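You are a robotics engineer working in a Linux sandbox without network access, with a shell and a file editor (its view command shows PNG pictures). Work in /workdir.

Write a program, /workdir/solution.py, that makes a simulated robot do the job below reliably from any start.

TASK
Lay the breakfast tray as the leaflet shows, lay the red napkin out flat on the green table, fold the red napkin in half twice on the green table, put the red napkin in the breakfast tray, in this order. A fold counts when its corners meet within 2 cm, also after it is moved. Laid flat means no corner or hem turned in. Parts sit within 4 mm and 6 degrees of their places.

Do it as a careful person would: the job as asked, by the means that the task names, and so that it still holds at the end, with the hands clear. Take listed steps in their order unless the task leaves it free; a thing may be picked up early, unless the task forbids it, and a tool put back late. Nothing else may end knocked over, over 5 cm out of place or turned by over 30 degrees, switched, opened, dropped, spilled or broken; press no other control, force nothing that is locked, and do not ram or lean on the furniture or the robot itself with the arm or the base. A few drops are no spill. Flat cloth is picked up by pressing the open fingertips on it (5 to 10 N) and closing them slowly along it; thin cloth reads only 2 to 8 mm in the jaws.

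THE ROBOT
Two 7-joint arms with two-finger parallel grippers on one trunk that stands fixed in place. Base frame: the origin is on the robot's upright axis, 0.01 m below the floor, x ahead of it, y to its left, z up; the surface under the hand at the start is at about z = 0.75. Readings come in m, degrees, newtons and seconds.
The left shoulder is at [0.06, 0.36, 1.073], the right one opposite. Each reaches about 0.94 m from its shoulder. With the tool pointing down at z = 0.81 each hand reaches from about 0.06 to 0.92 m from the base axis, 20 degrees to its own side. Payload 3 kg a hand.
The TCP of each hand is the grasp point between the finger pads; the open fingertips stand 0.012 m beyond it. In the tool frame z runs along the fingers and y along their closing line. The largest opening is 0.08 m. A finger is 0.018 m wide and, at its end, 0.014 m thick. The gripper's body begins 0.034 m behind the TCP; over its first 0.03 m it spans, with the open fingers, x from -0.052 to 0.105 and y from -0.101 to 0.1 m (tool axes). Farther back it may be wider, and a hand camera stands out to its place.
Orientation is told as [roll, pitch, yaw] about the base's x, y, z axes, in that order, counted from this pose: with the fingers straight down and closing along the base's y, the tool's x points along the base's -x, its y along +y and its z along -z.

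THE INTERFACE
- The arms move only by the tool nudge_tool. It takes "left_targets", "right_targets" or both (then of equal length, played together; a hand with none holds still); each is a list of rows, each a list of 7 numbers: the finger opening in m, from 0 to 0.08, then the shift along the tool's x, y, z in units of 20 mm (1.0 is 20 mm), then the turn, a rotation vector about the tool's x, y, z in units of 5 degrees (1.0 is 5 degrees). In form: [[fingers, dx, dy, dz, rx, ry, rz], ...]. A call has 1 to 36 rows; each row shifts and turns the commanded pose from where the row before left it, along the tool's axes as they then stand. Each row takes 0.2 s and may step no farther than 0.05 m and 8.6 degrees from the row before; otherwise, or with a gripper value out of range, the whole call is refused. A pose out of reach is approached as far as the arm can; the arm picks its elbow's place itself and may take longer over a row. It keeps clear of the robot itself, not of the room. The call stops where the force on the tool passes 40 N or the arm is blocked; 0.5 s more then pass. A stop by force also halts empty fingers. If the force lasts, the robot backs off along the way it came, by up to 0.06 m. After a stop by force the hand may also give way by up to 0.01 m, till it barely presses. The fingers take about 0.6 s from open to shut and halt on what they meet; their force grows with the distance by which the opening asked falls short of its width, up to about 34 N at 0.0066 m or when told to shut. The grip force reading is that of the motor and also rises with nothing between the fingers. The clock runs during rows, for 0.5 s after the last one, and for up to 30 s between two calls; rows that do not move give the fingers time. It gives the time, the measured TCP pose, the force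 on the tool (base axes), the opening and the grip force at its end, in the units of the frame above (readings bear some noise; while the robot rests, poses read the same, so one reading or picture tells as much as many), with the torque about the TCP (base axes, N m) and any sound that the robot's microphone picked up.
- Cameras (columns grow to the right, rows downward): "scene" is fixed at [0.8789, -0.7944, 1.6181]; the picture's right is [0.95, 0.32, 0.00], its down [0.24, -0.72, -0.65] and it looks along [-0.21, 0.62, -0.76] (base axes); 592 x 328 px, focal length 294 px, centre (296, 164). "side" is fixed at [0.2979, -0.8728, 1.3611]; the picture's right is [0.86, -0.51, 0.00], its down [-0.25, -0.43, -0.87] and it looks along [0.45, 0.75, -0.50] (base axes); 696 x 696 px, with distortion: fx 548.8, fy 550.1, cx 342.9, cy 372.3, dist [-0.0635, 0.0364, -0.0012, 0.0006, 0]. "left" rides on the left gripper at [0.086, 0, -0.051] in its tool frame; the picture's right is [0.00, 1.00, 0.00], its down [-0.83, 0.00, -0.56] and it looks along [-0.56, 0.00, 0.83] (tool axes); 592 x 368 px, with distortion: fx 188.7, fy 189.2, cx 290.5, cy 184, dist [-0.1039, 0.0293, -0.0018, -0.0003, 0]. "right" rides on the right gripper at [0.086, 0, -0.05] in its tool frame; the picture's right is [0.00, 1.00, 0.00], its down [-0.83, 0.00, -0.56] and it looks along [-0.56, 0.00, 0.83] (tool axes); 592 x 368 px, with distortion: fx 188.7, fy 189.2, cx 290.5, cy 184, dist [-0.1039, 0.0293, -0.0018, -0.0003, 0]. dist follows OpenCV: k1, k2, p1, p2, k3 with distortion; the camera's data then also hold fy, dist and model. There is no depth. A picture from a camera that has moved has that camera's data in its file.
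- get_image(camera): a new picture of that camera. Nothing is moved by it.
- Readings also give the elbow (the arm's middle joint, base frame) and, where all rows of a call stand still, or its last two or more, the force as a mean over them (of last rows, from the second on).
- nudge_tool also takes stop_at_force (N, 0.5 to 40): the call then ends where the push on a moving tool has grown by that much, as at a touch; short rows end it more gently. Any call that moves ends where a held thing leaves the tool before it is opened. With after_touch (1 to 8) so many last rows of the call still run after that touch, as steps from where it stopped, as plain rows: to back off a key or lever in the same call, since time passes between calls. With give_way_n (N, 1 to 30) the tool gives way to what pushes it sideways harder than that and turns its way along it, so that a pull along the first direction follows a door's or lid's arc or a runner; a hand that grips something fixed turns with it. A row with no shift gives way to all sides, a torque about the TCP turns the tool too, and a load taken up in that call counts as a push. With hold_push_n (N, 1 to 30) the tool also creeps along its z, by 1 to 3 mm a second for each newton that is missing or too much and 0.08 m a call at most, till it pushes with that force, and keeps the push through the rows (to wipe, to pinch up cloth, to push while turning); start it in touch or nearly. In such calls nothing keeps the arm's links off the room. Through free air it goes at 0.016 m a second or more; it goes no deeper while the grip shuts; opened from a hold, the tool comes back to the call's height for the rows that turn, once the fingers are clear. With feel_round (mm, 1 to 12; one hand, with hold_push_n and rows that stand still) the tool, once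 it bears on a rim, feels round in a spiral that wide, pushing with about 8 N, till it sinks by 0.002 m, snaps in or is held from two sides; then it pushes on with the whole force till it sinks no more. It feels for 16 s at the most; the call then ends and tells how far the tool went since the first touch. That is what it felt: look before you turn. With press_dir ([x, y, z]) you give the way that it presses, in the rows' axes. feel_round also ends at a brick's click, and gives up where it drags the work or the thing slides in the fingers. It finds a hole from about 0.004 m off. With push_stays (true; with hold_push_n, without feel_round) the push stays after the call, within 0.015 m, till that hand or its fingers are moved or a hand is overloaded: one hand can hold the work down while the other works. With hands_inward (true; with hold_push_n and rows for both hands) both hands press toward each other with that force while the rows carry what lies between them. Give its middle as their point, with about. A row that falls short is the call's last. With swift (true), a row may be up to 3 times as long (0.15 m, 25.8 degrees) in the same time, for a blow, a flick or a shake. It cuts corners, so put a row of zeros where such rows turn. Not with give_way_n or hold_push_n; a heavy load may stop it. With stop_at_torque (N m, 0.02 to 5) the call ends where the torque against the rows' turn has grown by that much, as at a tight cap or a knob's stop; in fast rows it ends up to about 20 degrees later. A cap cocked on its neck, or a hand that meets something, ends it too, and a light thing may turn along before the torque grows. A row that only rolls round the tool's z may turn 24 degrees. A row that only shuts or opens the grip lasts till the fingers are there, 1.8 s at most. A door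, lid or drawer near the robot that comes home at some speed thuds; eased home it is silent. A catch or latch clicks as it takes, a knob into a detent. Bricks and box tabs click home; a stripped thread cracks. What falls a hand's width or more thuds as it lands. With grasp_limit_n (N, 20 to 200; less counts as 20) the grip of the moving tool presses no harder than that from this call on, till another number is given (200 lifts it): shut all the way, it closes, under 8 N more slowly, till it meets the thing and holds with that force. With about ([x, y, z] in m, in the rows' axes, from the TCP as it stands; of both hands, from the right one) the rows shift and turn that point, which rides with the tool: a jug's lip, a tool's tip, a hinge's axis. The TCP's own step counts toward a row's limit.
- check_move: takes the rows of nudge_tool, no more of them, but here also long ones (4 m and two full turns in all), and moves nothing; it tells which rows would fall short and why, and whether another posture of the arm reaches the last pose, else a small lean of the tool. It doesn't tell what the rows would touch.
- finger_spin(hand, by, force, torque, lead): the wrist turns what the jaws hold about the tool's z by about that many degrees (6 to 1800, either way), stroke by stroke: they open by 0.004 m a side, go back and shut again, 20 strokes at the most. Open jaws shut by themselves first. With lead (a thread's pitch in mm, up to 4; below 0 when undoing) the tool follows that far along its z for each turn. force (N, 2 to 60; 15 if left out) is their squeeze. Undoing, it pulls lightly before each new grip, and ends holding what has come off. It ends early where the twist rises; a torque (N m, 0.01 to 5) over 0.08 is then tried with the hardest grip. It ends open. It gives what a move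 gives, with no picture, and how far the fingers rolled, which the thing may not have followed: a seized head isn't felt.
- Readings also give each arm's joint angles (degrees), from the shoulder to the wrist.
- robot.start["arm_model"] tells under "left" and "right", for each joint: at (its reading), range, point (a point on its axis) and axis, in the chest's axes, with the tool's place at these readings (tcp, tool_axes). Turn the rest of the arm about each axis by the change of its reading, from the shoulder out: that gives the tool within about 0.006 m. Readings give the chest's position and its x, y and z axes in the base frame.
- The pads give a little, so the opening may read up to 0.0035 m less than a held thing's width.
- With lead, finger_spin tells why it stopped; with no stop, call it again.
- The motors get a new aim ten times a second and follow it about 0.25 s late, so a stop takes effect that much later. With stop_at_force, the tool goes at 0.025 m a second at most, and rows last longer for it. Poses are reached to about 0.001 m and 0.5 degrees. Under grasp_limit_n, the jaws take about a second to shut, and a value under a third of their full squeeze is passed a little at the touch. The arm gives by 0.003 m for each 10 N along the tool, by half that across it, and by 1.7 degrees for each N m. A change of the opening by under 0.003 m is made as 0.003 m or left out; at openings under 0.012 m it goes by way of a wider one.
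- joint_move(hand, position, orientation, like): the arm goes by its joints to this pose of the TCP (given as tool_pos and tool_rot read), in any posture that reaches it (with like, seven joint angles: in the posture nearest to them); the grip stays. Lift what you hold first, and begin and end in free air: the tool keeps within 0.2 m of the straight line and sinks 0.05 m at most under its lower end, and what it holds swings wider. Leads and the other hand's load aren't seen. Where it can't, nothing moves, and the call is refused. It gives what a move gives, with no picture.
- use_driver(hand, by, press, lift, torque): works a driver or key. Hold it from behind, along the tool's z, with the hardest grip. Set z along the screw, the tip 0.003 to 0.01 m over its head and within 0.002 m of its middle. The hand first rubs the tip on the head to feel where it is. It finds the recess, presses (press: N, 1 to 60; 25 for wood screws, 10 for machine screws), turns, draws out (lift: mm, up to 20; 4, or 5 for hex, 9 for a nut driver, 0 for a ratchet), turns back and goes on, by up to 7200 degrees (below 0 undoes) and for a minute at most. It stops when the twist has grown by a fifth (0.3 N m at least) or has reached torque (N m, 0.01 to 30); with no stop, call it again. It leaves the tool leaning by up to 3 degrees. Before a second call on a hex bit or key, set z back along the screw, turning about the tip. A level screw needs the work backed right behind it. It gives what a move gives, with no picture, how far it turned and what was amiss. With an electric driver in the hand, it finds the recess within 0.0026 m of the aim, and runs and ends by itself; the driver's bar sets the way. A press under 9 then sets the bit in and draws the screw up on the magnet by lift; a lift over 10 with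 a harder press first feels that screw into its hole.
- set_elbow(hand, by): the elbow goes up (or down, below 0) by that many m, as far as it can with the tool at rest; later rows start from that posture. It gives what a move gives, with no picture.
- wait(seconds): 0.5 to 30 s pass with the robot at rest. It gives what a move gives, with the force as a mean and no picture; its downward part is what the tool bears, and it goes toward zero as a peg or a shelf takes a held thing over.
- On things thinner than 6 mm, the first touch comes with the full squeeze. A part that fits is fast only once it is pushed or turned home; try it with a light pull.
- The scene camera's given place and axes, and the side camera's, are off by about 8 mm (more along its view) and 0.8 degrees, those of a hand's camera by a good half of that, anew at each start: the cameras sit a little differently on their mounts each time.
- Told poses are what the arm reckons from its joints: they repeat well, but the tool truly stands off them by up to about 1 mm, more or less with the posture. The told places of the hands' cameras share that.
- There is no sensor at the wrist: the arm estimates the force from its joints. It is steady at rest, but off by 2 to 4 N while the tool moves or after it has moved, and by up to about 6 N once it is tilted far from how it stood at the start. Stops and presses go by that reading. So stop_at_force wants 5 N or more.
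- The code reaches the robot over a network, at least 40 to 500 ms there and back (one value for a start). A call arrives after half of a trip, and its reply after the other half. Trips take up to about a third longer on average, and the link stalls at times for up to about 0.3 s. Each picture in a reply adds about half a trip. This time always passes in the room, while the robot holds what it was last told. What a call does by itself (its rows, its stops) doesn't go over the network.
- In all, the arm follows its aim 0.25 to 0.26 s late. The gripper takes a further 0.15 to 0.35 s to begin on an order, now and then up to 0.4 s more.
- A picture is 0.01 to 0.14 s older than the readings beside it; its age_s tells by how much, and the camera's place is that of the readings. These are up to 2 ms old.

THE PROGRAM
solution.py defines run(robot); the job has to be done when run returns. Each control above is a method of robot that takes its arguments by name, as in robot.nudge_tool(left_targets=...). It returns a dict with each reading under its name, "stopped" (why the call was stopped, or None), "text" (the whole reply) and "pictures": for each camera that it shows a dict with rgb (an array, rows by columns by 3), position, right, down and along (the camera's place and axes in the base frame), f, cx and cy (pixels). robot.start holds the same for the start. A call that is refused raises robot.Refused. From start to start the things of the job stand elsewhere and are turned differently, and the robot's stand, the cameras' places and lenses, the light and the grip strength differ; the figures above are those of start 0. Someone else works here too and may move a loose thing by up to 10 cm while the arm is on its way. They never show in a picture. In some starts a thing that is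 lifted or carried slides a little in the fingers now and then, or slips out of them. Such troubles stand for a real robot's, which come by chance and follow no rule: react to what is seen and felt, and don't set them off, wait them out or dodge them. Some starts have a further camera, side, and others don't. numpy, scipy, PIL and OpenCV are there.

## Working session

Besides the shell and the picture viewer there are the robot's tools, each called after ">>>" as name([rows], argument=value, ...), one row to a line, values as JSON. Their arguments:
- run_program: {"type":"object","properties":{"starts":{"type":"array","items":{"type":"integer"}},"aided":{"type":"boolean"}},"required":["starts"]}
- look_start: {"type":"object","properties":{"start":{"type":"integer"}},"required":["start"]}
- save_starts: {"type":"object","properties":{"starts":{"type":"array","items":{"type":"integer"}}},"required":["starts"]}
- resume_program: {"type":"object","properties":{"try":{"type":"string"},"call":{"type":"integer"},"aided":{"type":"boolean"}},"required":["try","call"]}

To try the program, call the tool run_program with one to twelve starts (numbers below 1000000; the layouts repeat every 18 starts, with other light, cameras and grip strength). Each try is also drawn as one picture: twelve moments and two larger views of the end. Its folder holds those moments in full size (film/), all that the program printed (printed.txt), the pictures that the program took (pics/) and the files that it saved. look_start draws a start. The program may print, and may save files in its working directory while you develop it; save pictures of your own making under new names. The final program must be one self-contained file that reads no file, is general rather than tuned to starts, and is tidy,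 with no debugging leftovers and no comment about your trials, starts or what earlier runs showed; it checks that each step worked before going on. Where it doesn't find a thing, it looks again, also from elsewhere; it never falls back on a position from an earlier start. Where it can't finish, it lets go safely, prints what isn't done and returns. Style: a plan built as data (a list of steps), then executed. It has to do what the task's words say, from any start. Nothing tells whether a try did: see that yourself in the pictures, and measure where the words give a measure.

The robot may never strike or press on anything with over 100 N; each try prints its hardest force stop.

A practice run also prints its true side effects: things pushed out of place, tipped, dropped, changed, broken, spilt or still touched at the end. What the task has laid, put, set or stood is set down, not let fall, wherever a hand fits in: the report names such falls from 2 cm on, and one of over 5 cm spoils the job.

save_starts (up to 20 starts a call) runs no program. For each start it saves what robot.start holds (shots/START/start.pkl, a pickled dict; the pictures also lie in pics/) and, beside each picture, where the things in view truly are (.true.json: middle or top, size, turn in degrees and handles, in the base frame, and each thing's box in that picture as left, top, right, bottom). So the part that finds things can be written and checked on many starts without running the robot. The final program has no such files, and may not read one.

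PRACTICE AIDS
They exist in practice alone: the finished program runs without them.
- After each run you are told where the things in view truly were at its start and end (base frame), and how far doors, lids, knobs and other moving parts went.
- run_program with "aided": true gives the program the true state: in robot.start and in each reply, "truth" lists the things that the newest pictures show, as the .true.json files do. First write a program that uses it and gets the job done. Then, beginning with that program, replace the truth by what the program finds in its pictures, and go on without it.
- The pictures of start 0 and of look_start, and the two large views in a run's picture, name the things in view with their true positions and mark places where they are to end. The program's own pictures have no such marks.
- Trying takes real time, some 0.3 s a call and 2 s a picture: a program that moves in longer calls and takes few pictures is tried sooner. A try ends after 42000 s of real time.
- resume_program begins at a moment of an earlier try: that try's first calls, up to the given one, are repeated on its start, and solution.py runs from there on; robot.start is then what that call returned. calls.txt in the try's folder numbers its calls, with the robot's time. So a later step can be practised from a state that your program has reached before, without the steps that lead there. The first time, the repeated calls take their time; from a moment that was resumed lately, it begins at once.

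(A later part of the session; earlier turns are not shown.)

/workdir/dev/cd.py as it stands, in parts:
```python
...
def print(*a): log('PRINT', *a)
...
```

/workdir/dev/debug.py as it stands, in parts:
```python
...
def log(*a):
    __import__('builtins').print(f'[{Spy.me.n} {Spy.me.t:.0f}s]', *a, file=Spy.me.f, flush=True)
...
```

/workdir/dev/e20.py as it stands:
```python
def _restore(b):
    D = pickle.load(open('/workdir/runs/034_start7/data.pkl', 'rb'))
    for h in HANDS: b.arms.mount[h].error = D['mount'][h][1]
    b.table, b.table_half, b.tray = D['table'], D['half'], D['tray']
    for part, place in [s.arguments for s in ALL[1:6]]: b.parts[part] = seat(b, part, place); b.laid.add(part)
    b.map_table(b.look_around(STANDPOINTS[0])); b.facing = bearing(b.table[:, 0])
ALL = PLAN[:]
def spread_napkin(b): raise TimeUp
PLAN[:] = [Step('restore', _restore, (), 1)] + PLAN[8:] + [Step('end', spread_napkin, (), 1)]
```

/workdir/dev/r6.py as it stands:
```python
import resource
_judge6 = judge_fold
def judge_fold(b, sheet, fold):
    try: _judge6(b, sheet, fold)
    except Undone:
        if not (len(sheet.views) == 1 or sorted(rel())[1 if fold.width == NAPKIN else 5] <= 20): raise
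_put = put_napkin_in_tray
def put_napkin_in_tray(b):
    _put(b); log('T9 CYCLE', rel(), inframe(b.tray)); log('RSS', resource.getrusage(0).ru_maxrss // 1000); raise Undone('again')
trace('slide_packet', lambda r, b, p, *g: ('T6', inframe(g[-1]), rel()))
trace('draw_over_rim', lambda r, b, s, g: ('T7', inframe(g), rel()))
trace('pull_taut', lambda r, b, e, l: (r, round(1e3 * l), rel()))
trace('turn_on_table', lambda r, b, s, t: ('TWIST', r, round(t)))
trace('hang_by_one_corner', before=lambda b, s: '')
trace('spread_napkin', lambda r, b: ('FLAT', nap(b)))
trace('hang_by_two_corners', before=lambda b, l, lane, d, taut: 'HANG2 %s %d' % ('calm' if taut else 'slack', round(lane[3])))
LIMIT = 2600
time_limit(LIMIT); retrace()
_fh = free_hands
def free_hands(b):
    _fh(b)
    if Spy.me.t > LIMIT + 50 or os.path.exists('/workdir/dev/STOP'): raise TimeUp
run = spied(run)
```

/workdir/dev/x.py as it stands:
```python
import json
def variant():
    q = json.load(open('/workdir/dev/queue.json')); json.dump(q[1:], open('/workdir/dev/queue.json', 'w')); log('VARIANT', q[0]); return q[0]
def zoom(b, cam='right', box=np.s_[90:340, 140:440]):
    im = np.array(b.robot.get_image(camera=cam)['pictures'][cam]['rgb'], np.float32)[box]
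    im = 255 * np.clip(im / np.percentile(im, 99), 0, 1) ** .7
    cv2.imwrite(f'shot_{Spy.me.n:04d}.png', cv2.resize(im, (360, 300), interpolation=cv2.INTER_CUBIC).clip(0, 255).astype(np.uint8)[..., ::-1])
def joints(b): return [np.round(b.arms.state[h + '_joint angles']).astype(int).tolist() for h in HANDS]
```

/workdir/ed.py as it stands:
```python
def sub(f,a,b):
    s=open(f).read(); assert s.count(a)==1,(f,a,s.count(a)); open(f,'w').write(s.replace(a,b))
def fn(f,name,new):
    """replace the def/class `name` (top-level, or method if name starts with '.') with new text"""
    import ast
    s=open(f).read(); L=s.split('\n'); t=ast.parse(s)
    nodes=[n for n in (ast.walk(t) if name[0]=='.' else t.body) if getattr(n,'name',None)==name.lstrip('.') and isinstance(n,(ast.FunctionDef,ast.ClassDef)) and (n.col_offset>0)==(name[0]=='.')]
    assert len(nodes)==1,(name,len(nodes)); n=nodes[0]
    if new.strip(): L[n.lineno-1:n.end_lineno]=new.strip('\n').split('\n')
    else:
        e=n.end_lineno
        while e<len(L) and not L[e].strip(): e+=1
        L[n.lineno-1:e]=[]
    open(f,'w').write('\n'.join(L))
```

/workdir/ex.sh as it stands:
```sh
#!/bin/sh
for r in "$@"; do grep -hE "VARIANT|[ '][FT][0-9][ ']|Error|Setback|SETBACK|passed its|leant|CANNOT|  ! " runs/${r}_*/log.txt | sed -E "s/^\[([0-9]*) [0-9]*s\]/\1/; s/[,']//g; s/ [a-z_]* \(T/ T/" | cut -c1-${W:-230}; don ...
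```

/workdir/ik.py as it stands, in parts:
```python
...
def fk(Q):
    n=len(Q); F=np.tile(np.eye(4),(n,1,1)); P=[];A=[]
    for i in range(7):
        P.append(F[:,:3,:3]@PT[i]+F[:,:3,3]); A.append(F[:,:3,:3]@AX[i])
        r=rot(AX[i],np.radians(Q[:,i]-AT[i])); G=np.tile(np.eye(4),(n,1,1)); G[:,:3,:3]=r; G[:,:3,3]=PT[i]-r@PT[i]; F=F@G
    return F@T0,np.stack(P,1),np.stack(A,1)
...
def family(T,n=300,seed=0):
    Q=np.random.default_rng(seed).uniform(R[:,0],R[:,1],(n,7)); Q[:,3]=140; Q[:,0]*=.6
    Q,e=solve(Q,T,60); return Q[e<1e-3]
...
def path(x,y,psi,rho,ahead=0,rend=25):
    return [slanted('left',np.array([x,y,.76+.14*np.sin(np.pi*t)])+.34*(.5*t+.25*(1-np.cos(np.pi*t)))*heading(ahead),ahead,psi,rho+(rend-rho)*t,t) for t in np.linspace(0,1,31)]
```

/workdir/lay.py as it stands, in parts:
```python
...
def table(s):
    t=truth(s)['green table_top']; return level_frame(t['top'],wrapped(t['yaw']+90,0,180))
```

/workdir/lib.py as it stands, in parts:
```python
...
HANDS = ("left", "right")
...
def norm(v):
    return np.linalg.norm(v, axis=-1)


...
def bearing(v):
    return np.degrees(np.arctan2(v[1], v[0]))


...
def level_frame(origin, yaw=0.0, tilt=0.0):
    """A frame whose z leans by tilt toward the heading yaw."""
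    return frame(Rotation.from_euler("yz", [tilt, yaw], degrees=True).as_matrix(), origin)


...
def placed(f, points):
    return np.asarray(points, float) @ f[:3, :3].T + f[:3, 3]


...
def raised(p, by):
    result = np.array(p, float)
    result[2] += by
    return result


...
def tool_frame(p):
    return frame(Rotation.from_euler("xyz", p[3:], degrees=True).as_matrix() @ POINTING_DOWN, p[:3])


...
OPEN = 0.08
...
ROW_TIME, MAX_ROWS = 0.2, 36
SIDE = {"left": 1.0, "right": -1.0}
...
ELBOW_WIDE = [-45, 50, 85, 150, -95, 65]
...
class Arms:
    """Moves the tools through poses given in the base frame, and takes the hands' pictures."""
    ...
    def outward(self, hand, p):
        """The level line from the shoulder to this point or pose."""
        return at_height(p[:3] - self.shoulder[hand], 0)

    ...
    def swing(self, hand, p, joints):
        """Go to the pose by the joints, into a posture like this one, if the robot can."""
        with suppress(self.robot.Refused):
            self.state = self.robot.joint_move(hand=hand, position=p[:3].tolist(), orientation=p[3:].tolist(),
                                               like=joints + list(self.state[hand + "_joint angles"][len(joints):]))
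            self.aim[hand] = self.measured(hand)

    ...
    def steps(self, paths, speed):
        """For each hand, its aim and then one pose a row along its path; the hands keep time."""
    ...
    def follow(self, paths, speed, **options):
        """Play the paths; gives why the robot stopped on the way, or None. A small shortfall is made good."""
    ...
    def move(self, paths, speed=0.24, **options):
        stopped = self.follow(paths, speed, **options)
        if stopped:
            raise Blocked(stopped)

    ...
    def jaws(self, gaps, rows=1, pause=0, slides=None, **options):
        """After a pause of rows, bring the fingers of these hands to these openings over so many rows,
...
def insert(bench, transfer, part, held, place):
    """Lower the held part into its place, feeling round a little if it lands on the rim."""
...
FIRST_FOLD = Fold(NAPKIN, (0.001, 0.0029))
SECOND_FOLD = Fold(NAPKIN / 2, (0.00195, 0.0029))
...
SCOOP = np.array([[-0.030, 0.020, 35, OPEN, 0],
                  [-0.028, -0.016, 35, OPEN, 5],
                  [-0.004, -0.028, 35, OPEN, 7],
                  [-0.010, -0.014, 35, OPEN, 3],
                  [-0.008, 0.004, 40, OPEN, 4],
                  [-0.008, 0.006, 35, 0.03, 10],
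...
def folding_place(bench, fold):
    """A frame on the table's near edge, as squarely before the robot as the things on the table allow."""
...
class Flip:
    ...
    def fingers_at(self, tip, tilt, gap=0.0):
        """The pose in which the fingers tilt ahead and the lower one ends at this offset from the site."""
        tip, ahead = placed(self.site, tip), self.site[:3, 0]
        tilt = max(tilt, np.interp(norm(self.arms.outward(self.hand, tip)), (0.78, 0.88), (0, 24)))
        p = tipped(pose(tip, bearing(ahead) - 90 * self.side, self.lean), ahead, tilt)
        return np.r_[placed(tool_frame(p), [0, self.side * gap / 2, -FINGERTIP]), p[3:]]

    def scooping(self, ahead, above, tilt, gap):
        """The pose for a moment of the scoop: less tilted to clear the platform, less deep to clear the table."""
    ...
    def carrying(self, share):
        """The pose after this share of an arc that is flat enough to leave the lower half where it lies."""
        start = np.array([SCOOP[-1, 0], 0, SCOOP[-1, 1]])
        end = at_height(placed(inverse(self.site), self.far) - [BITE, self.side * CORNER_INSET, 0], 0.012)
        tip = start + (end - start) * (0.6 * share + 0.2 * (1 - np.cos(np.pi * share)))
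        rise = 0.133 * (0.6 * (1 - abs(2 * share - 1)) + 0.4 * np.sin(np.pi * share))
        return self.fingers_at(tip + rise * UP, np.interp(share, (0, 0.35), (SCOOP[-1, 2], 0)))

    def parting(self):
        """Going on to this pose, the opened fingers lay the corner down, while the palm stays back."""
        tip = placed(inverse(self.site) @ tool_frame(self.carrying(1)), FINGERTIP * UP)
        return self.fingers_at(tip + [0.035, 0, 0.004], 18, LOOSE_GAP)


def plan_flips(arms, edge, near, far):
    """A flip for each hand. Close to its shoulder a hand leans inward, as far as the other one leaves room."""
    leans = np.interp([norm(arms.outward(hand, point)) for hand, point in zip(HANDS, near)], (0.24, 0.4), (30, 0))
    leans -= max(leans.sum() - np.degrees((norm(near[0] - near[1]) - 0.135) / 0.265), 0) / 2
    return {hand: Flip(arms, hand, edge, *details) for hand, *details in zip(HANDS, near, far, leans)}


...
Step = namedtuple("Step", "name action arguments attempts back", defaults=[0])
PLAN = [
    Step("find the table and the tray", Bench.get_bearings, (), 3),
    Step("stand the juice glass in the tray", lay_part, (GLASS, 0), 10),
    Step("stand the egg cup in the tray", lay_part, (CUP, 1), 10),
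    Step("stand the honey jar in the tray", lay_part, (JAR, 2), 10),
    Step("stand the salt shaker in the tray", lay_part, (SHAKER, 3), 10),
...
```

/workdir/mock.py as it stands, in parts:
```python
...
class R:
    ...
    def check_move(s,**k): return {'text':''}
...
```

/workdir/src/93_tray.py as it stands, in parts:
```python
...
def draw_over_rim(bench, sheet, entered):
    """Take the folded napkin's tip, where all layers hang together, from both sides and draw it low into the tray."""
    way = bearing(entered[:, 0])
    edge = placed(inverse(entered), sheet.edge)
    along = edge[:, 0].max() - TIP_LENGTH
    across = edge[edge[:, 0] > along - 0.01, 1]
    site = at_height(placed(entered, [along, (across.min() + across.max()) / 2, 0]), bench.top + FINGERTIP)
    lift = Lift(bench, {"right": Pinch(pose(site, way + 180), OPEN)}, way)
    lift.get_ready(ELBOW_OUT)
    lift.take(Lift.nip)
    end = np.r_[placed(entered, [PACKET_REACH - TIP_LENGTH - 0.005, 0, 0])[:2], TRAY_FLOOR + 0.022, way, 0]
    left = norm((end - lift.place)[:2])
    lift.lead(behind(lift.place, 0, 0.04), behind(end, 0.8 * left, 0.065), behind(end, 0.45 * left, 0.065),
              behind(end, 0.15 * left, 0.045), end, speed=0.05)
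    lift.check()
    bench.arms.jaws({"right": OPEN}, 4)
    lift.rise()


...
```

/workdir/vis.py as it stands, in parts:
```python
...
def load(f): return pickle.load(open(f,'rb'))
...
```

```bash
cd /workdir && cat > /tmp/e.py <<'EOF'
import sys; sys.path.insert(0,'/workdir')
from ed import *
sub('src/93_tray.py','TRAY_FLOOR + 0.022, way, 0]','TRAY_FLOOR + 0.022, way]')
EOF
python /tmp/e.py; cat ik.py; python - <<'EOF'
import pickle,numpy as np
D=pickle.load(open('runs/137_start7/data.pkl','rb'))
last=None
for k,p in sorted(D['pics'].items()):
    r=p['read']
    s=str([np.round(r[h+'_elbow'],2).tolist() for h in ('left','right')])+str([np.round(r[h+'_joint angles']).astype(int).tolist() for h in ('left','right')])
    if s!=last: print(k,s)
    last=s
EOF
sed -n 330,345p runs/137_start7/calls.txt | cut -c1-200
```

```text
import pickle,numpy as np
from lib import *
M=pickle.load(open('arm_model.pkl','rb'))['left']
AT=np.array(M['at']); R=np.array(M['range']); PT=np.array(M['point'])+[0,0,1.073]; AX=unit(np.array(M['axis']))
T0=frame(np.array(M['tool_axes']).T,np.array(M['tcp'])+[0,0,1.073])
def rot(ax,a):
    K=np.array([[0,-ax[2],ax[1]],[ax[2],0,-ax[0]],[-ax[1],ax[0],0]]); a=a[:,None,None]
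    return np.eye(3)+np.sin(a)*K+(1-np.cos(a))*K@K
def fk(Q):
    n=len(Q); F=np.tile(np.eye(4),(n,1,1)); P=[];A=[]
    for i in range(7):
        P.append(F[:,:3,:3]@PT[i]+F[:,:3,3]); A.append(F[:,:3,:3]@AX[i])
        r=rot(AX[i],np.radians(Q[:,i]-AT[i])); G=np.tile(np.eye(4),(n,1,1)); G[:,:3,:3]=r; G[:,:3,3]=PT[i]-r@PT[i]; F=F@G
    return F@T0,np.stack(P,1),np.stack(A,1)
def solve(Q,T,it=30,lam=.02):
    Q=Q.copy()
    for _ in range(it):
        F,P,A=fk(Q); e=np.c_[T[:3,3]-F[:,:3,3],.3*Rotation.from_matrix(T[:3,:3]@F[:,:3,:3].transpose(0,2,1)).as_rotvec()]
        J=np.concatenate([np.cross(A,F[:,None,:3,3]-P),.3*A],2).transpose(0,2,1)
        for k in range(2):
            d=(J.transpose(0,2,1)@np.linalg.solve(J@J.transpose(0,2,1)+lam**2*np.eye(6),e[...,None]))[...,0]
            stuck=((Q<=R[:,0]+.01)&(d<0))|((Q>=R[:,1]-.01)&(d>0)); J=J*~stuck[:,None,:]
        d*=np.minimum(1,.4/(abs(d).max(1,keepdims=True)+1e-9)); Q=np.clip(Q+np.degrees(d),R[:,0],R[:,1])
    return Q,norm(e)
def margin(Q): return np.minimum(Q-R[:,0],R[:,1]-Q).min(1)
def family(T,n=300,seed=0):
    Q=np.random.default_rng(seed).uniform(R[:,0],R[:,1],(n,7)); Q[:,3]=140; Q[:,0]*=.6
    Q,e=solve(Q,T,60); return Q[e<1e-3]
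def follow(Q,poses):
    m=margin(Q); err=np.zeros(len(Q)); inner=np.ones(len(Q)); low=np.ones(len(Q))*9; jump=np.zeros(len(Q))
    for p in poses:
        Q2,e=solve(Q,tool_frame(p),6); jump=np.maximum(jump,abs(Q2-Q).max(1)); Q=Q2; m=np.minimum(m,margin(Q)); err=np.maximum(err,e); _,P,_=fk(Q)
        inner=np.minimum(inner,P[:,2:6,1].min(1)); low=np.minimum(low,P[:,2:6,2].min(1))
    return Q,m,err,inner,low,jump
def slanted(hand, point, ahead, psi, rho, t=0.0, mid=None):
    s, c = SIDE[hand], np.cos(np.pi * t)
    inward = rho * np.sin(np.radians(psi)); inward += (1 - c * c) * ((mid if mid is not None else inward) - inward)
    tilt = rho * np.cos(np.radians(psi)) * c * heading(ahead) + inward * heading(ahead - 90 * s)
    return tipped(pose(point, ahead - s * (90 + psi * c)), tilt, norm(tilt))
def path(x,y,psi,rho,ahead=0,rend=25):
    return [slanted('left',np.array([x,y,.76+.14*np.sin(np.pi*t)])+.34*(.5*t+.25*(1-np.cos(np.pi*t)))*heading(ahead),ahead,psi,rho+(rend-rho)*t,t) for t in np.linspace(0,1,31)]
2 [[0.2, 0.45, 1.35], [0.3, -0.41, 1.29]][[-63, 25, 80, 104, -26, 74, -63], [-30, 45, 79, 86, -44, 85, -43]]
5 [[0.23, 0.38, 1.35], [0.17, -0.45, 1.37]][[-32, 22, 62, 99, -9, 89, 33], [-75, 21, 84, 108, -16, 90, 15]]
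8 [[0.28, 0.4, 1.31], [0.19, -0.44, 1.36]][[-26, 34, 54, 80, -18, 97, 27], [-64, 22, 82, 107, -14, 89, 23]]
11 [[0.23, 0.38, 1.35], [0.17, -0.46, 1.37]][[-32, 21, 62, 99, -8, 89, 33], [-75, 21, 84, 108, -16, 90, 15]]
14 [[0.28, 0.4, 1.31], [0.19, -0.44, 1.36]][[-27, 34, 55, 80, -18, 98, 28], [-64, 21, 81, 107, -14, 89, 23]]
17 [[0.16, 0.45, 1.37], [0.28, -0.43, 1.3]][[-78, 22, 94, 112, -23, 71, -63], [-38, 42, 85, 95, -42, 83, -42]]
27 [[0.11, 0.53, 1.35], [0.15, -0.55, 1.32]][[-94, 40, 127, 134, -32, 75, -38], [-83, 46, 120, 131, -39, 80, -37]]
37 [[0.02, 0.16, 1.33], [0.05, -0.17, 1.34]][[-58, -29, 116, 161, -68, 19, 48], [-66, -26, 120, 159, -87, 20, 58]]
42 [[0.08, 0.2, 1.36], [0.09, -0.19, 1.35]][[-72, -20, 123, 162, -58, 18, 26], [-77, -20, 124, 161, -70, 15, 30]]
45 [[0.18, 0.18, 1.32], [0.19, -0.18, 1.31]][[-108, -30, 133, 126, 6, 43, -65], [-112, -31, 138, 121, 5, 44, -67]]
48 [[0.26, 0.18, 1.26], [0.26, -0.15, 1.23]][[-131, -42, 153, 112, 1, 39, -62], [-124, -49, 146, 104, 12, 42, -72]]
52 [[0.25, 0.15, 1.24], [0.24, -0.13, 1.21]][[-123, -47, 143, 114, 0, 21, -53], [-118, -53, 140, 108, 12, 24, -64]]
57 [[0.11, 0.37, 1.4], [0.12, -0.36, 1.39]][[-120, 9, 140, 120, -6, 66, -65], [-114, 6, 135, 118, -4, 66, -70]]
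60 [[0.11, 0.38, 1.4], [0.13, -0.35, 1.39]][[-120, 9, 139, 121, -6, 66, -66], [-113, 4, 134, 117, -3, 66, -70]]
72 [[0.17, 0.47, 1.36], [0.17, -0.44, 1.37]][[-77, 28, 105, 118, -28, 72, -48], [-72, 23, 100, 115, -24, 71, -56]]
82 [[0.15, 0.49, 1.36], [0.15, -0.47, 1.37]][[-83, 33, 114, 124, -31, 74, -43], [-84, 27, 113, 122, -26, 71, -52]]
93 [[0.12, 0.54, 1.34], [0.09, -0.47, 1.38]][[-91, 42, 125, 134, -35, 76, -36], [-107, 28, 135, 132, -20, 69, -53]]
103 [[0.29, 0.35, 1.3], [0.31, -0.39, 1.27]][[-16, 38, 66, 156, -114, 65, 58], [-24, 45, 70, 158, -121, 70, 52]]
108 [[0.3, 0.38, 1.29], [0.32, -0.42, 1.26]][[-24, 41, 68, 154, -107, 54, 47], [-30, 48, 70, 156, -112, 59, 40]]
111 [[0.33, 0.46, 1.23], [0.35, -0.45, 1.2]][[-35, 56, 70, 117, -65, 60, -19], [-33, 62, 72, 112, -70, 66, -21]]
114 [[0.37, 0.43, 1.16], [0.38, -0.41, 1.14]][[-25, 66, 59, 101, -70, 59, -24], [-23, 72, 63, 95, -73, 64, -28]]
118 [[0.36, 0.42, 1.18], [0.37, -0.41, 1.15]][[-24, 63, 54, 103, -87, 48, -11], [-22, 68, 58, 98, -91, 52, -16]]
121 [[0.2, 0.53, 1.32], [0.23, -0.53, 1.29]][[-70, 44, 106, 117, -43, 81, -38], [-64, 50, 104, 114, -48, 85, -39]]
124 [[0.21, 0.52, 1.32], [0.23, -0.53, 1.29]][[-67, 43, 104, 115, -42, 81, -38], [-64, 50, 103, 112, -48, 85, -40]]
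134 [[0.16, 0.55, 1.32], [0.13, -0.56, 1.32]][[-82, 48, 122, 133, -40, 80, -28], [-89, 48, 123, 134, -39, 80, -39]]
137 [[0.16, 0.56, 1.32], [0.13, -0.56, 1.32]][[-82, 49, 123, 134, -40, 80, -28], [-89, 48, 124, 135, -39, 80, -38]]
140 [[-0.1, 0.59, 1.24], [0.16, -0.51, 1.34]][[-138, 68, 132, 151, -43, 89, 21], [-82, 30, 84, 129, -46, 73, -18]]
148 [[-0.1, 0.58, 1.25], [0.26, -0.41, 1.33]][[-138, 67, 133, 151, -42, 88, 21], [-36, 32, 72, 118, -35, 77, 7]]
330 647.0 s nudge_tool
331 649.3 s nudge_tool
332 649.5 s get_image
333 649.7 s get_image
334 651.6 s nudge_tool
335 653.3 s joint_move
336 654.9 s joint_move
337 658.1 s nudge_tool
338 659.7 s nudge_tool
339 661.8 s nudge_tool
340 663.2 s nudge_tool
341 664.6 s nudge_tool
342 664.8 s get_image
343 665.0 s get_image
344 667.7 s nudge_tool
345 670.2 s nudge_tool
```

View /workdir/runs/137_start7/film.png

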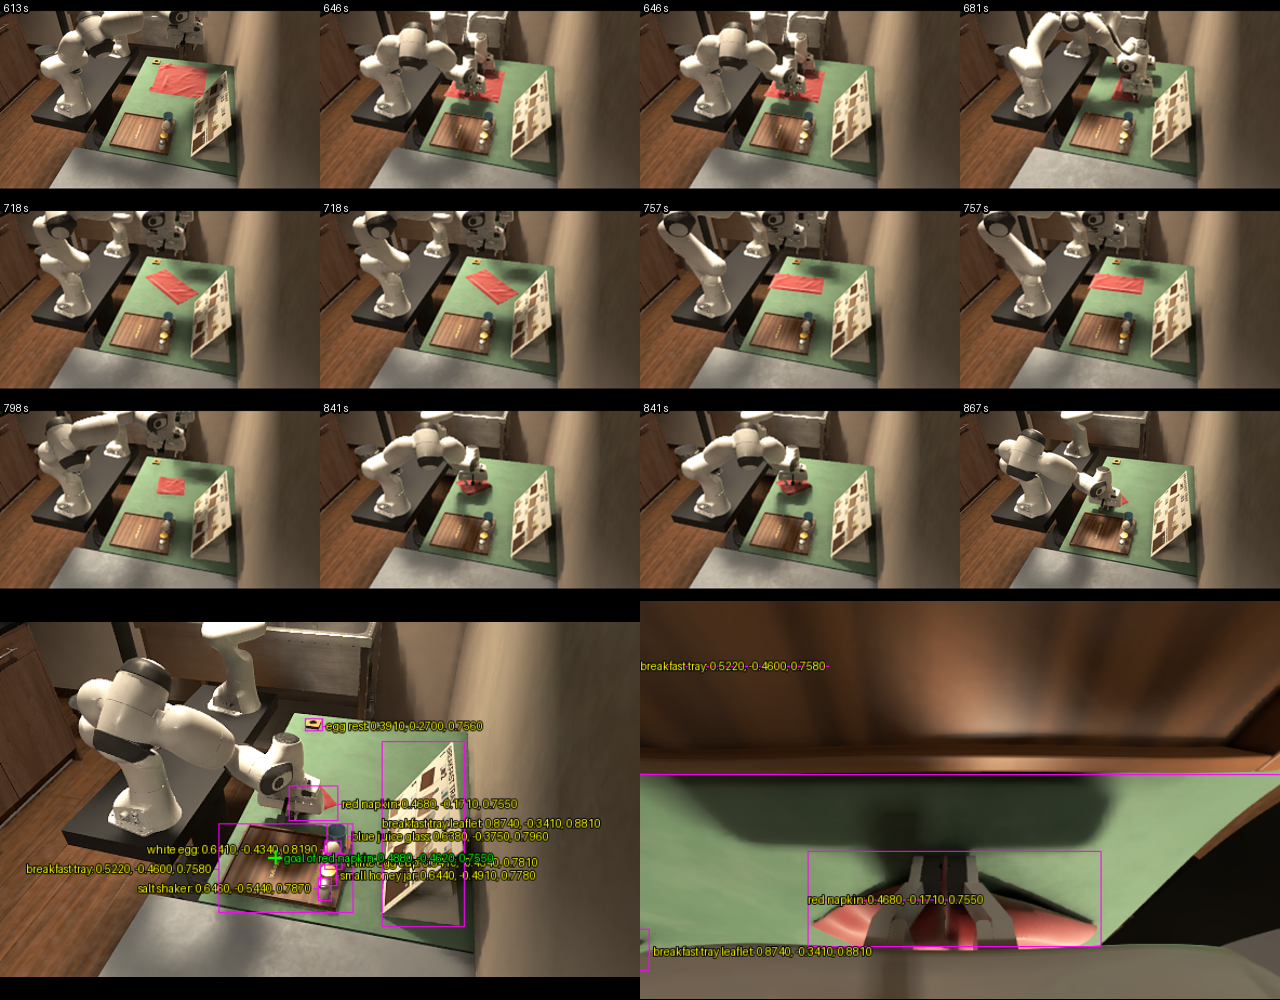

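```bash
cd /workdir && cat > t30.py <<'EOF'
"""offline kinematics of the edge fold for all known tables"""
import sys; sys.path.insert(0,'/workdir')
from ik import *
import lib
T=pickle.load(open('/workdir/tables.pkl','rb'))
class B: pass
def bench(st):
    b=B(); b.table,b.table_half=T[st][:2]; b.arms=Arms.__new__(Arms); b.arms.shoulder={h:np.array([.06,.36*s,1.073]) for h,s in SIDE.items()}; return b
def place(b,fold):
    r=(.075,.16) if fold.width>.3 else (-.015,.25)
    return min((b.table@level_frame([-b.table_half[0],a,0]) for a in np.arange(*r,.005)),key=lambda e:abs(placed(e,[.1,0,0])[1]))
def poses(b,fold,h):
    E=place(b,fold); s=SIDE[h]; S=SCOOP
    f=plan_flips(b.arms,E,placed(E,[[-.021,k*(fold.width/2-.02),0] for k in (1,-1)]),placed(E,[[.35,k*fold.width/2,0] for k in (1,-1)]))[h]
    look=f.fingers_at([.06,.02*s,.13],15,OPEN)
    P=list(np.linspace(look,f.scooping(*S[0,:4]),12))
    for a,c in zip(S,S[1:]): P+=[f.scooping(*m) for m in np.linspace(a[:4],c[:4],int(c[4])+1)[1:]]
    step=abs(np.diff(np.array(P[11:])[:,3:],axis=0)).sum(1).max()
    P+=[f.carrying(t) for t in np.linspace(0,1,30)]+[f.parting()]
    return np.array(P)*[1,s,1,s,1,s],f,min(b.arms.ease(h,p) for p in P[15:]),step
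def run_from(q,P):
    Q=np.array([q]); m=99;e=j=0;inn=1;j6=99;j4=0
    for k,p in enumerate(P):
        Q,m1,e1,i1,_,j1=follow(Q,[p]); m=min(m,m1[0]);e=max(e,e1[0]);inn=min(inn,i1[0]);j6=min(j6,Q[0,5]); j=max(j,j1[0]*(14<k<len(P)-1)); j4=max(j4,Q[0,3])
    return 'm%d e%d in%d j4 %d j6 %d jmp%d'%(m,e*1e3,inn*100,j4,j6,j)
if __name__=='__main__':
  for st in (28,70,55,41,46,7,64,69,3,20,65,36,13):
    b=bench(st)
    for fold in FIRST_FOLD,SECOND_FOLD:
      out=[]
      for h in HANDS:
        P,f,ease,step=poses(b,fold,h); F=family(tool_frame(P[0]),200); q=F[norm(F[:,:6]-ELBOW_WIDE).argmin()]
        out.append('%s lean%d ease%d j2=%d '%(h[0],f.lean,ease*1e3,q[1])+run_from(q,P))
      print(st,int(fold.width*1e3),' | '.join(out))
EOF
cat > /tmp/a.py <<'EOF'
import sys; sys.path.insert(0,'/workdir')
from t30 import *
print(R.T)
b=bench(7); P,f,*_=poses(b,FIRST_FOLD,'left'); print(P[0].round(2)); F=family(tool_frame(P[0]),600)
F=F[(F[:,5]>-10)&(F[:,0]<30)]; F=F[np.argsort(F[:,1])]
for q in F[::max(len(F)//22,1)]: print(q.round().astype(int),int(norm(q[:6]-ELBOW_WIDE)),int(norm(q-np.r_[ELBOW_WIDE,-38])),fk(q[None])[1][0,3].round(2),run_from(q,P))
EOF
python /tmp/a.py
```

```text
[[-164.  -99. -164.    6. -164.  -33. -209.]
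 [ 164.   99.  164.  174.  164.  179.  119.]]
[  0.39   0.18   0.9   15.89  18.99 -82.53]
[-39 -99  92 153  78  80 -96] 229 236 [-0.13  0.1   1.02] m0 e0 in3 j4 161 j6 55 jmp4
[-39 -97  92 153  77  78 -96] 226 233 [-0.13  0.1   1.03] m0 e0 in3 j4 161 j6 55 jmp4
[-39 -88  92 153  73  70 -94] 217 224 [-0.13  0.1   1.08] m2 e0 in3 j4 161 j6 50 jmp4
[-39 -78  92 154  67  61 -91] 206 213 [-0.13  0.1   1.14] m11 e0 in4 j4 161 j6 42 jmp3
[-39 -62  91 156  55  48 -84] 188 193 [-0.1   0.12  1.22] m11 e0 in5 j4 162 j6 27 jmp3
[-38 -45  88 158  37  37 -71] 165 168 [-0.06  0.16  1.3 ] m8 e0 in8 j4 165 j6 7 jmp4
[-34 -29  78 160   7  31 -50] 134 135 [-0.01  0.22  1.36] m4 e0 in10 j4 169 j6 0 jmp5
[-31 -24  73 160  -4  30 -43] 124 124 [0.01 0.24 1.37] m4 e0 in10 j4 169 j6 0 jmp6
[-24 -18  63 159 -17  32 -33] 113 113 [0.03 0.27 1.39] m5 e0 in10 j4 168 j6 0 jmp7
[-15 -13  52 159 -26  33 -27] 108 109 [0.05 0.29 1.39] m8 e0 in11 j4 165 j6 4 jmp6
[  1 -10  35 158 -34  36 -21] 113 114 [0.07 0.31 1.4 ] m11 e0 in12 j4 162 j6 31 jmp8
[ 14  -9  22 158 -37  37 -19] 122 124 [0.08 0.32 1.4 ] m11 e0 in12 j4 162 j6 32 jmp8
[ 25  -8  10 157 -40  38 -17] 133 135 [0.09 0.33 1.4 ] m11 e0 in12 j4 162 j6 32 jmp8
[-161    8 -164  158  -38   38  -18] 284 285 [0.08 0.33 1.4 ] m0 e107 in7 j4 162 j6 32 jmp14
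[-163    9 -162  158  -38   37  -18] 283 284 [0.08 0.33 1.4 ] m0 e107 in7 j4 162 j6 32 jmp14
[-164    9 -161  158  -38   37  -18] 283 284 [0.08 0.33 1.4 ] m0 e107 in7 j4 162 j6 32 jmp14
[-164    9 -161  158  -38   37  -18] 283 284 [0.08 0.33 1.4 ] m0 e107 in7 j4 162 j6 32 jmp14
[-114    9  148  157  -47   42  -12] 115 118 [0.11 0.36 1.4 ] m3 e0 in12 j4 162 j6 23 jmp8
[-88  14 123 156 -54  47  -7] 81 87 [0.13 0.39 1.39] m11 e0 in12 j4 162 j6 21 jmp7
[-71  27 105 154 -65  58   0] 50 63 [0.18 0.45 1.36] m10 e0 in11 j4 163 j6 8 jmp6
[-64  43  99 153 -74  73   5] 33 54 [0.22 0.51 1.31] m12 e0 in13 j4 161 j6 62 jmp5
[-61  57  98 152 -81  86   7] 33 55 [0.26 0.55 1.25] m12 e0 in13 j4 161 j6 73 jmp4
[-57  86  98 152 -94 112   8] 62 77 [0.3  0.58 1.1 ] m6 e0 in14 j4 163 j6 92 jmp3
[ -55   99   98  152 -100  123    7] 78 90 [0.31 0.57 1.04] m0 e0 in14 j4 164 j6 98 jmp3
```

```bash
cd /workdir && cat > dev/e22.py <<'EOF'
def _try(b):
    a = b.arms
    for fold, like in ((FIRST_FOLD, [-45, 50, 85, 150, -95, 65]), (FIRST_FOLD, [-55, 65, 90, 150, -90, 90]), (SECOND_FOLD, [-55, 65, 90, 150, -90, 90])):
        E = folding_place(b, fold)
        flips = plan_flips(a, E, placed(E, [[-.021, k * (fold.width / 2 - .02), 0] for k in (1, -1)]), placed(E, [[.35, k * fold.width / 2, 0] for k in (1, -1)]))
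        a.move({hand: [flip.fingers_at([0.06, 0.02 * flip.side, 0.13], 15, OPEN)] for hand, flip in flips.items()}); log('T1 entry', like, joints(b))
        for hand in HANDS: a.swing(hand, a.aim[hand], like)
        log('T1 swung', joints(b))
        a.move({hand: [flip.scooping(*SCOOP[0, :4])] for hand, flip in flips.items()}, 0.12); log('T1 down', joints(b))
        a.jaws(dict.fromkeys(HANDS, 0.))
        a.move({hand: [raised(flip.carrying(t), .02) for t in np.linspace(0, 1, 12)] for hand, flip in flips.items()}, 0.08); log('T1 far', joints(b), [a.state[h + '_elbow'] for h in HANDS])
        a.move({hand: [raised(flip.carrying(.5), .05)] for hand, flip in flips.items()})
        a.jaws(dict.fromkeys(HANDS, OPEN))
    raise TimeUp
PLAN[1:] = [Step('try', _try, (), 1), Step('end', spread_napkin, (), 1)]
EOF
./build.sh dev/debug.py dev/cd.py dev/x.py dev/ft.py dev/r6.py dev/e20.py dev/e22.py
```

```text
(no output)
```

>>> resume_program(try="034_start7", call=305, aided=true)

```text
start 7: the program ran to its end; ended at 693 s after 33 calls; force stops 0; side effects: none; picture: runs/138_start7/film.png
truly, at the start (base frame, m): blue juice glass middle [0.682, 0.247, 0.79], turned -34.0 degrees; white egg cup middle [0.599, 0.129, 0.775], turned 44.0 degrees; small honey jar middle [0.743, 0.006, 0.772], turned -94.0 degrees; salt shaker middle [0.455, 0.145, 0.781], turned -88.0 degrees; white egg middle [0.517, 0.248, 0.768], turned 46.0 degrees; red napkin middle [0.606, -0.141, 0.769], its own corners [[0.62, -0.041, 0.756], [0.515, -0.115, 0.753], [0.532, -0.257, 0.749], [0.705, -0.144, 0.749]], 31% lying open; green table top [0.658, -0.129, 0.749], turned -88.0 degrees; breakfast tray top [0.488, -0.461, 0.755], turned -88.0 degrees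; egg rest middle [0.391, 0.27, 0.756], turned -88.0 degrees; breakfast tray middle [0.522, -0.46, 0.758], turned -88.0 degrees
truly, at the end (base frame, m): blue juice glass middle [0.638, -0.375, 0.796], turned -35.0 degrees; white egg cup middle [0.641, -0.434, 0.781], turned -61.0 degrees; small honey jar middle [0.644, -0.491, 0.778], turned -49.0 degrees; salt shaker middle [0.646, -0.544, 0.787], turned -43.0 degrees; white egg middle [0.641, -0.434, 0.819], turned -148.0 degrees; red napkin middle [0.615, 0.093, 0.75], its own corners [[0.433, -0.088, 0.752], [0.436, 0.272, 0.749], [0.796, 0.283, 0.749], [0.801, -0.086, 0.749]], 96% lying open; green table top [0.658, -0.129, 0.749], turned -88.0 degrees; breakfast tray top [0.488, -0.462, 0.755], turned -88.0 degrees; egg rest middle [0.391, 0.27, 0.756], turned -88.0 degrees; breakfast tray middle [0.522, -0.46, 0.758], turned -88.0 degrees
```

```bash
cd /workdir && ./ex.sh 138 | head -50
```

```text
9 T1 lean [20 19])
10 T1 entry [-45 50 85 150 -95 65] [[-27 -20 67 160 -12 31 -36] [-73 24 105 154 -66 54 -6]]
12 T1 swung [[-64 43 99 153 -74 73 4] [-65 44 98 152 -77 72 0]]
13 T1 down [[-56 -19 114 163 -66 25 40] [-66 -15 118 163 -82 26 47]]
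15 T1 far [[-10 45 36 105 -53 59 -31] [-118 -49 139 105 18 45 -77]] [[0.334 0.3591 1.2499] [0.2409 -0.139 1.232]]
17 T1 lean [20 19])
18 T1 entry [-55 65 90 150 -90 90] [[-25 -18 64 159 -17 32 -33] [-86 15 117 155 -58 45 -10]]
20 T1 swung [[-60 61 98 152 -83 89 7] [-62 62 97 152 -86 88 2]]
21 T1 down [[-61 -16 117 163 -69 28 43] [-66 -14 118 163 -82 26 46]]
23 T1 far [[-10 45 36 105 -52 59 -32] [-118 -50 139 105 18 45 -77]] [[0.335 0.358 1.25] [0.242 -0.1391 1.231]]
25 T1 lean [0 2])
26 T1 entry [-55 65 90 150 -90 90] [[-22 -9 64 158 -8 16 -37] [-76 8 111 154 -47 24 -15]]
28 T1 swung [[-57 43 94 150 -78 53 8] [-56 68 94 149 -90 75 4]]
29 T1 down [[-21 36 72 158 -110 61 56] [-35 61 76 161 -122 81 43]]
31 T1 far [[-26 66 62 101 -69 61 -25] [-29 80 74 97 -83 74 -26]] [[0.366 0.4291 1.1649] [0.3741 -0.444 1.103]]
```

```bash
cd /workdir && W=300 ./ex.sh 134 | grep -E "T1|T2 7|T3" ; grep -n "lean" runs/134_start7/solution.py | sed -n 12,30p; cat > /tmp/a.py <<'EOF'
import sys; sys.path.insert(0,'/workdir')
from t30 import *
b=bench(7)
for fold in FIRST_FOLD,SECOND_FOLD:
  P,f,*_=poses(b,fold,'left'); print(P[11].round(2)); F=family(tool_frame(P[11]),600)
  F=F[(F[:,5]>-30)&(F[:,0]<30)&(F[:,0]>-130)]; F=F[np.argsort(F[:,1])]
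  for q in F[::max(len(F)//12,1)]: print(q.round().astype(int),fk(q[None])[1][0,3:].round(2).tolist())
EOF
python /tmp/a.py
```

```text
28 T1 [[[-22 161] [-23 -158]] [[339 200] [345 -166]]] [[-24 -164 -6] [-13 190 -10] [342 199 0] [345 -169 0]] [354 516 369 355 507 368] [0.302 0.0 0.749])
49 T3 [[326 -152 29] [319 201 23] [344 199 0] [352 -176 0]] [1.8 1.8] [[320 177] [327 -147]]
94 T1 [[[-25 72] [-21 -71]] [[348 103] [359 -79]]] [[336 103 4] [-20 85 -7] [-16 96 -7] [350 105 0]] [357 353 15 11 371 367] [0.302 0.0 0.749])
115 T3 [[344 105 1] [327 91 32] [325 104 27] [355 109 0]] [2.4 2.4] [[327 83] [341 -56]]
2092:# ahead of the table's edge and above it, how far the fingers lean ahead, their opening, and the rows to get there.
2150:def fingers_at(hand, tip, ahead, lean, gap=0.0):
2151:    """The pose with the camera outward in which the fingers lean ahead and the lower one ends at this point."""
2152:    p = pose(tip, ahead - 90 * SIDE[hand], roll=lean * SIDE[hand])
2156:def scooping(hand, site, ahead, above, lean, gap):
2157:    """The pose for a moment of the scoop: less leaning to clear the platform, less deep to clear the table."""
2158:    for lean in np.arange(lean, 0, -0.5):
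2159:        tip = placed(site, [ahead, 0, max(above, 0.004 - gap * np.sin(np.radians(lean)))])
2160:        p = fingers_at(hand, tip, bearing(site[:, 0]), lean, gap)
2505:            log('PINCH', h[0], 'gap', p.gap, 'MISS' if miss else round(b.arms.opening(h) * 1e3, 1), intab(b, p.pose[:3])[:2], 'yaw', round(p.pose[5]), 'lean', round(p.pose[4]), 'sw', swivel(b)[h == 'right'])
[  0.29   0.15   0.8   36.64  16.02 -76.23]
[ -2 -99 122 161  91  64 -60] [[-0.24, 0.28, 0.98], [0.11, 0.12, 0.93], [0.11, 0.12, 0.93], [0.24, 0.12, 0.88]]
[ -3 -97 121 161  90  62 -60] [[-0.24, 0.27, 0.99], [0.11, 0.12, 0.93], [0.11, 0.12, 0.93], [0.24, 0.12, 0.88]]
[-12 -80 120 162  82  44 -58] [[-0.24, 0.22, 1.08], [0.11, 0.12, 0.93], [0.11, 0.12, 0.93], [0.24, 0.12, 0.88]]
[-25 -59 121 164  64  23 -49] [[-0.18, 0.17, 1.2], [0.12, 0.13, 0.94], [0.12, 0.13, 0.94], [0.24, 0.12, 0.88]]
[ -55  -54  121  138 -163  -23 -203] [[-0.04, 0.09, 1.23], [0.23, 0.01, 0.96], [0.23, 0.01, 0.96], [0.24, 0.12, 0.88]]
[ -63  -46  136  138  164  -23 -167] [[-0.01, 0.1, 1.25], [0.19, -0.0, 0.93], [0.19, -0.0, 0.93], [0.24, 0.12, 0.88]]
[ -74  -39  152  142  137  -27 -138] [[0.03, 0.1, 1.27], [0.15, 0.02, 0.91], [0.15, 0.02, 0.91], [0.24, 0.12, 0.88]]
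[-55 -19 113 164 -65  24  40] [[0.05, 0.21, 1.36], [0.21, 0.15, 1.01], [0.21, 0.15, 1.01], [0.24, 0.12, 0.88]]
[-110   -8  164  162  -78   38   47] [[0.12, 0.25, 1.38], [0.22, 0.14, 1.01], [0.22, 0.14, 1.01], [0.24, 0.12, 0.88]]
[  2  12  50 161 -84  49  49] [[0.17, 0.29, 1.37], [0.22, 0.14, 1.01], [0.22, 0.14, 1.01], [0.24, 0.12, 0.88]]
[-22  27  72 161 -91  65  50] [[0.24, 0.35, 1.34], [0.23, 0.14, 1.01], [0.23, 0.14, 1.01], [0.24, 0.12, 0.88]]
[ -37   70   79  163 -109  104   44] [[0.35, 0.48, 1.17], [0.22, 0.14, 1.01], [0.22, 0.14, 1.01], [0.24, 0.12, 0.88]]
[ -45   98   74  165 -127  129   32] [[0.34, 0.52, 1.01], [0.2, 0.15, 1.01], [0.2, 0.15, 1.01], [0.24, 0.12, 0.88]]
[  0.3    0.07   0.8   35.     0.34 -87.59]
[ -5 -99 119 157 107  54 -67] [[-0.24, 0.26, 0.98], [0.11, 0.09, 0.92], [0.11, 0.09, 0.92], [0.24, 0.06, 0.88]]
[ -5 -99 119 157 107  54 -68] [[-0.24, 0.26, 0.99], [0.11, 0.09, 0.92], [0.11, 0.09, 0.92], [0.24, 0.06, 0.88]]
[-17 -77 119 155 101  32 -74] [[-0.22, 0.2, 1.11], [0.11, 0.08, 0.92], [0.11, 0.08, 0.92], [0.24, 0.06, 0.88]]
[ -50  -46  112  142 -131  -10  117] [[-0.04, 0.12, 1.27], [0.24, 0.02, 1.02], [0.24, 0.02, 1.02], [0.24, 0.06, 0.88]]
[ -53  -45  120  137 -161  -11 -208] [[-0.04, 0.12, 1.27], [0.21, -0.02, 0.99], [0.21, -0.02, 0.99], [0.24, 0.06, 0.88]]
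[ -54  -44  131  137  161  -11 -163] [[-0.04, 0.11, 1.26], [0.16, -0.02, 0.96], [0.16, -0.02, 0.96], [0.24, 0.06, 0.88]]
[ -53  -42  139  146  116  -10 -111] [[-0.05, 0.12, 1.27], [0.11, 0.03, 0.92], [0.11, 0.03, 0.92], [0.24, 0.06, 0.88]]
[-46 -39 127 164  27 -11 -27] [[-0.06, 0.14, 1.29], [0.14, 0.14, 0.95], [0.14, 0.14, 0.95], [0.24, 0.06, 0.88]]
[-77 -31 161 152  84 -25 -85] [[0.03, 0.13, 1.3], [0.1, 0.07, 0.92], [0.1, 0.07, 0.92], [0.24, 0.06, 0.88]]
[  27   12   28  155 -102   35   63] [[0.17, 0.26, 1.37], [0.24, 0.1, 1.02], [0.24, 0.1, 1.02], [0.24, 0.06, 0.88]]
[ -13   26   66  156 -106   51   58] [[0.24, 0.33, 1.34], [0.24, 0.11, 1.01], [0.24, 0.11, 1.01], [0.24, 0.06, 0.88]]
[ -35   74   77  160 -124   93   41] [[0.36, 0.47, 1.14], [0.22, 0.13, 1.0], [0.22, 0.13, 1.0], [0.24, 0.06, 0.88]]
[ -42   99   72  163 -140  112   27] [[0.34, 0.51, 1.0], [0.21, 0.14, 0.99], [0.21, 0.14, 0.99], [0.24, 0.06, 0.88]]
```

```bash
cd /workdir && python - <<'EOF'
from t30 import *
rows=[]
for st in T:
    b=bench(st); e=place(b,FIRST_FOLD); e2=place(b,SECOND_FOLD)
    d=[norm(b.arms.outward(h,placed(e,[-.021,s*.164,0]))) for h,s in SIDE.items()]
    rows.append((round(min(d),3),st,st%18,e[:3,3].round(3).tolist(),round(bearing(e[:,0])),round(e2[0,3],3)))
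for r in sorted(rows)[:26]: print(r)
print(len(rows))
EOF
cat > dev/e22.py <<'EOF'
def _try(b):
    a = b.arms; T = pickle.load(open('/workdir/tables.pkl', 'rb'))
    for st in (28, 70, 55, 41, 46, 65, 66, 7):
      for fold in FIRST_FOLD, SECOND_FOLD:
        table, half = T[st][:2]
        r = (.075, .16) if fold.width > .3 else (-.015, .25)
        E = min((table @ level_frame([-half[0], x, 0]) for x in np.arange(*r, .005)), key=lambda e: abs(placed(e, [.1, 0, 0])[1]))
        flips = plan_flips(a, E, placed(E, [[-.021, k * (fold.width / 2 - .02), 0] for k in (1, -1)]), placed(E, [[.35, k * fold.width / 2, 0] for k in (1, -1)]))
        why = a.follow({hand: [flip.fingers_at([0.06, 0.02 * flip.side, 0.13], 15, OPEN)] for hand, flip in flips.items()}, .24)
        for hand in HANDS: a.swing(hand, a.aim[hand], ELBOW_WIDE)
        out = []
        for hand, flip in flips.items():
            l0 = flip.lean; res = ''
            for lean in (l0, 0, 15, 30):
                flip.lean = lean
                path = [flip.scooping(*m[:4]) for m in SCOOP] + [flip.carrying(t) for t in (.15, .35, .6, 1)]
                ok = a.can_follow({hand: path}); res += 'ny'[ok]
                if not ok and lean == l0: log('T1   ', hand, LAST[0][:420])
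            out.append((hand[0], round(l0), res))
        log('T1', st, round(fold.width * 1e3), E[:2, 3].round(2), why, out)
    raise TimeUp
LAST = ['']
def can_follow(self, paths):
    targets = {}
    for hand, poses in self.steps(paths, 0.24).items():
        some = np.unique(np.linspace(0, len(poses) - 1, MAX_ROWS).round().astype(int))
        targets[hand + "_targets"] = self.rows(hand, poses[some])
    LAST[0] = self.robot.check_move(**targets)["text"].replace('\n', ' ')
    return "would fall short" not in LAST[0]
Arms.can_follow = can_follow
PLAN[1:] = [Step('try', _try, (), 1), Step('end', spread_napkin, (), 1)]
EOF
./build.sh dev/debug.py dev/cd.py dev/x.py dev/ft.py dev/r6.py dev/e20.py dev/e22.py
```

```text
(np.float64(0.126), 28, 10, [0.21, -0.178, 0.732], -2, np.float64(0.213))
(np.float64(0.21), 70, 16, [0.27, -0.081, 0.73], -5, np.float64(0.278))
(np.float64(0.211), 16, 16, [0.27, -0.081, 0.742], -5, np.float64(0.278))
(np.float64(0.212), 34, 16, [0.271, -0.081, 0.736], -5, np.float64(0.279))
(np.float64(0.213), 88, 16, [0.272, -0.08, 0.733], -5, np.float64(0.28))
(np.float64(0.227), 47, 11, [0.261, 0.041, 0.733], 6, np.float64(0.267))
(np.float64(0.228), 65, 11, [0.261, 0.039, 0.735], 6, np.float64(0.267))
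(np.float64(0.236), 10, 10, [0.215, 0.005, 0.738], -2, np.float64(0.215))
(np.float64(0.236), 46, 10, [0.216, 0.005, 0.738], -2, np.float64(0.216))
(np.float64(0.254), 12, 12, [0.258, 0.006, 0.736], 4, np.float64(0.259))
(np.float64(0.254), 48, 12, [0.259, 0.007, 0.734], 4, np.float64(0.26))
(np.float64(0.255), 3, 3, [0.245, -0.006, 0.744], 3, np.float64(0.245))
(np.float64(0.256), 66, 12, [0.261, 0.007, 0.736], 3, np.float64(0.262))
(np.float64(0.261), 1, 1, [0.285, -0.088, 0.742], 12, np.float64(0.271))
(np.float64(0.261), 19, 1, [0.286, -0.089, 0.739], 12, np.float64(0.272))
(np.float64(0.262), 37, 1, [0.287, -0.087, 0.735], 11, np.float64(0.274))
(np.float64(0.263), 38, 2, [0.278, 0.002, 0.749], 10, np.float64(0.282))
(np.float64(0.263), 55, 1, [0.288, -0.087, 0.742], 11, np.float64(0.275))
(np.float64(0.264), 20, 2, [0.279, 0.001, 0.749], 10, np.float64(0.283))
(np.float64(0.272), 87, 15, [0.274, 0.02, 0.747], -6, np.float64(0.273))
(np.float64(0.273), 69, 15, [0.274, 0.019, 0.748], -6, np.float64(0.273))
(np.float64(0.286), 9, 9, [0.294, -0.006, 0.732], 4, np.float64(0.294))
(np.float64(0.286), 49, 13, [0.367, 0.114, 0.743], 4, np.float64(0.373))
(np.float64(0.286), 67, 13, [0.367, 0.115, 0.73], 4, np.float64(0.374))
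(np.float64(0.287), 13, 13, [0.368, 0.113, 0.743], 4, np.float64(0.374))
(np.float64(0.287), 31, 13, [0.368, 0.114, 0.749], 4, np.float64(0.375))
62
```

>>> resume_program(try="034_start7", call=305, aided=true)

```text
start 7: the program ran to its end; ended at 706 s after 186 calls; force stops 0; side effects: none; picture: runs/139_start7/film.png
truly, at the start (base frame, m): blue juice glass middle [0.682, 0.247, 0.79], turned -34.0 degrees; white egg cup middle [0.599, 0.129, 0.775], turned 44.0 degrees; small honey jar middle [0.743, 0.006, 0.772], turned -94.0 degrees; salt shaker middle [0.455, 0.145, 0.781], turned -88.0 degrees; white egg middle [0.517, 0.248, 0.768], turned 46.0 degrees; red napkin middle [0.606, -0.141, 0.769], its own corners [[0.62, -0.041, 0.756], [0.515, -0.115, 0.753], [0.532, -0.257, 0.749], [0.705, -0.144, 0.749]], 31% lying open; green table top [0.658, -0.129, 0.749], turned -88.0 degrees; breakfast tray top [0.488, -0.461, 0.755], turned -88.0 degrees; egg rest middle [0.391, 0.27, 0.756], turned -88.0 degrees; breakfast tray middle [0.522, -0.46, 0.758], turned -88.0 degrees
truly, at the end (base frame, m): blue juice glass middle [0.638, -0.375, 0.796], turned -35.0 degrees; white egg cup middle [0.641, -0.434, 0.781], turned -61.0 degrees; small honey jar middle [0.644, -0.491, 0.778], turned -49.0 degrees; salt shaker middle [0.646, -0.544, 0.787], turned -43.0 degrees; white egg middle [0.641, -0.434, 0.819], turned -148.0 degrees; red napkin middle [0.615, 0.093, 0.75], its own corners [[0.433, -0.088, 0.752], [0.436, 0.272, 0.749], [0.796, 0.283, 0.749], [0.801, -0.086, 0.749]], 96% lying open; green table top [0.658, -0.129, 0.749], turned -88.0 degrees; breakfast tray top [0.488, -0.462, 0.755], turned -88.0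 degrees; egg rest middle [0.391, 0.27, 0.756], turned -88.0 degrees; breakfast tray middle [0.522, -0.46, 0.758], turned -88.0 degrees
```

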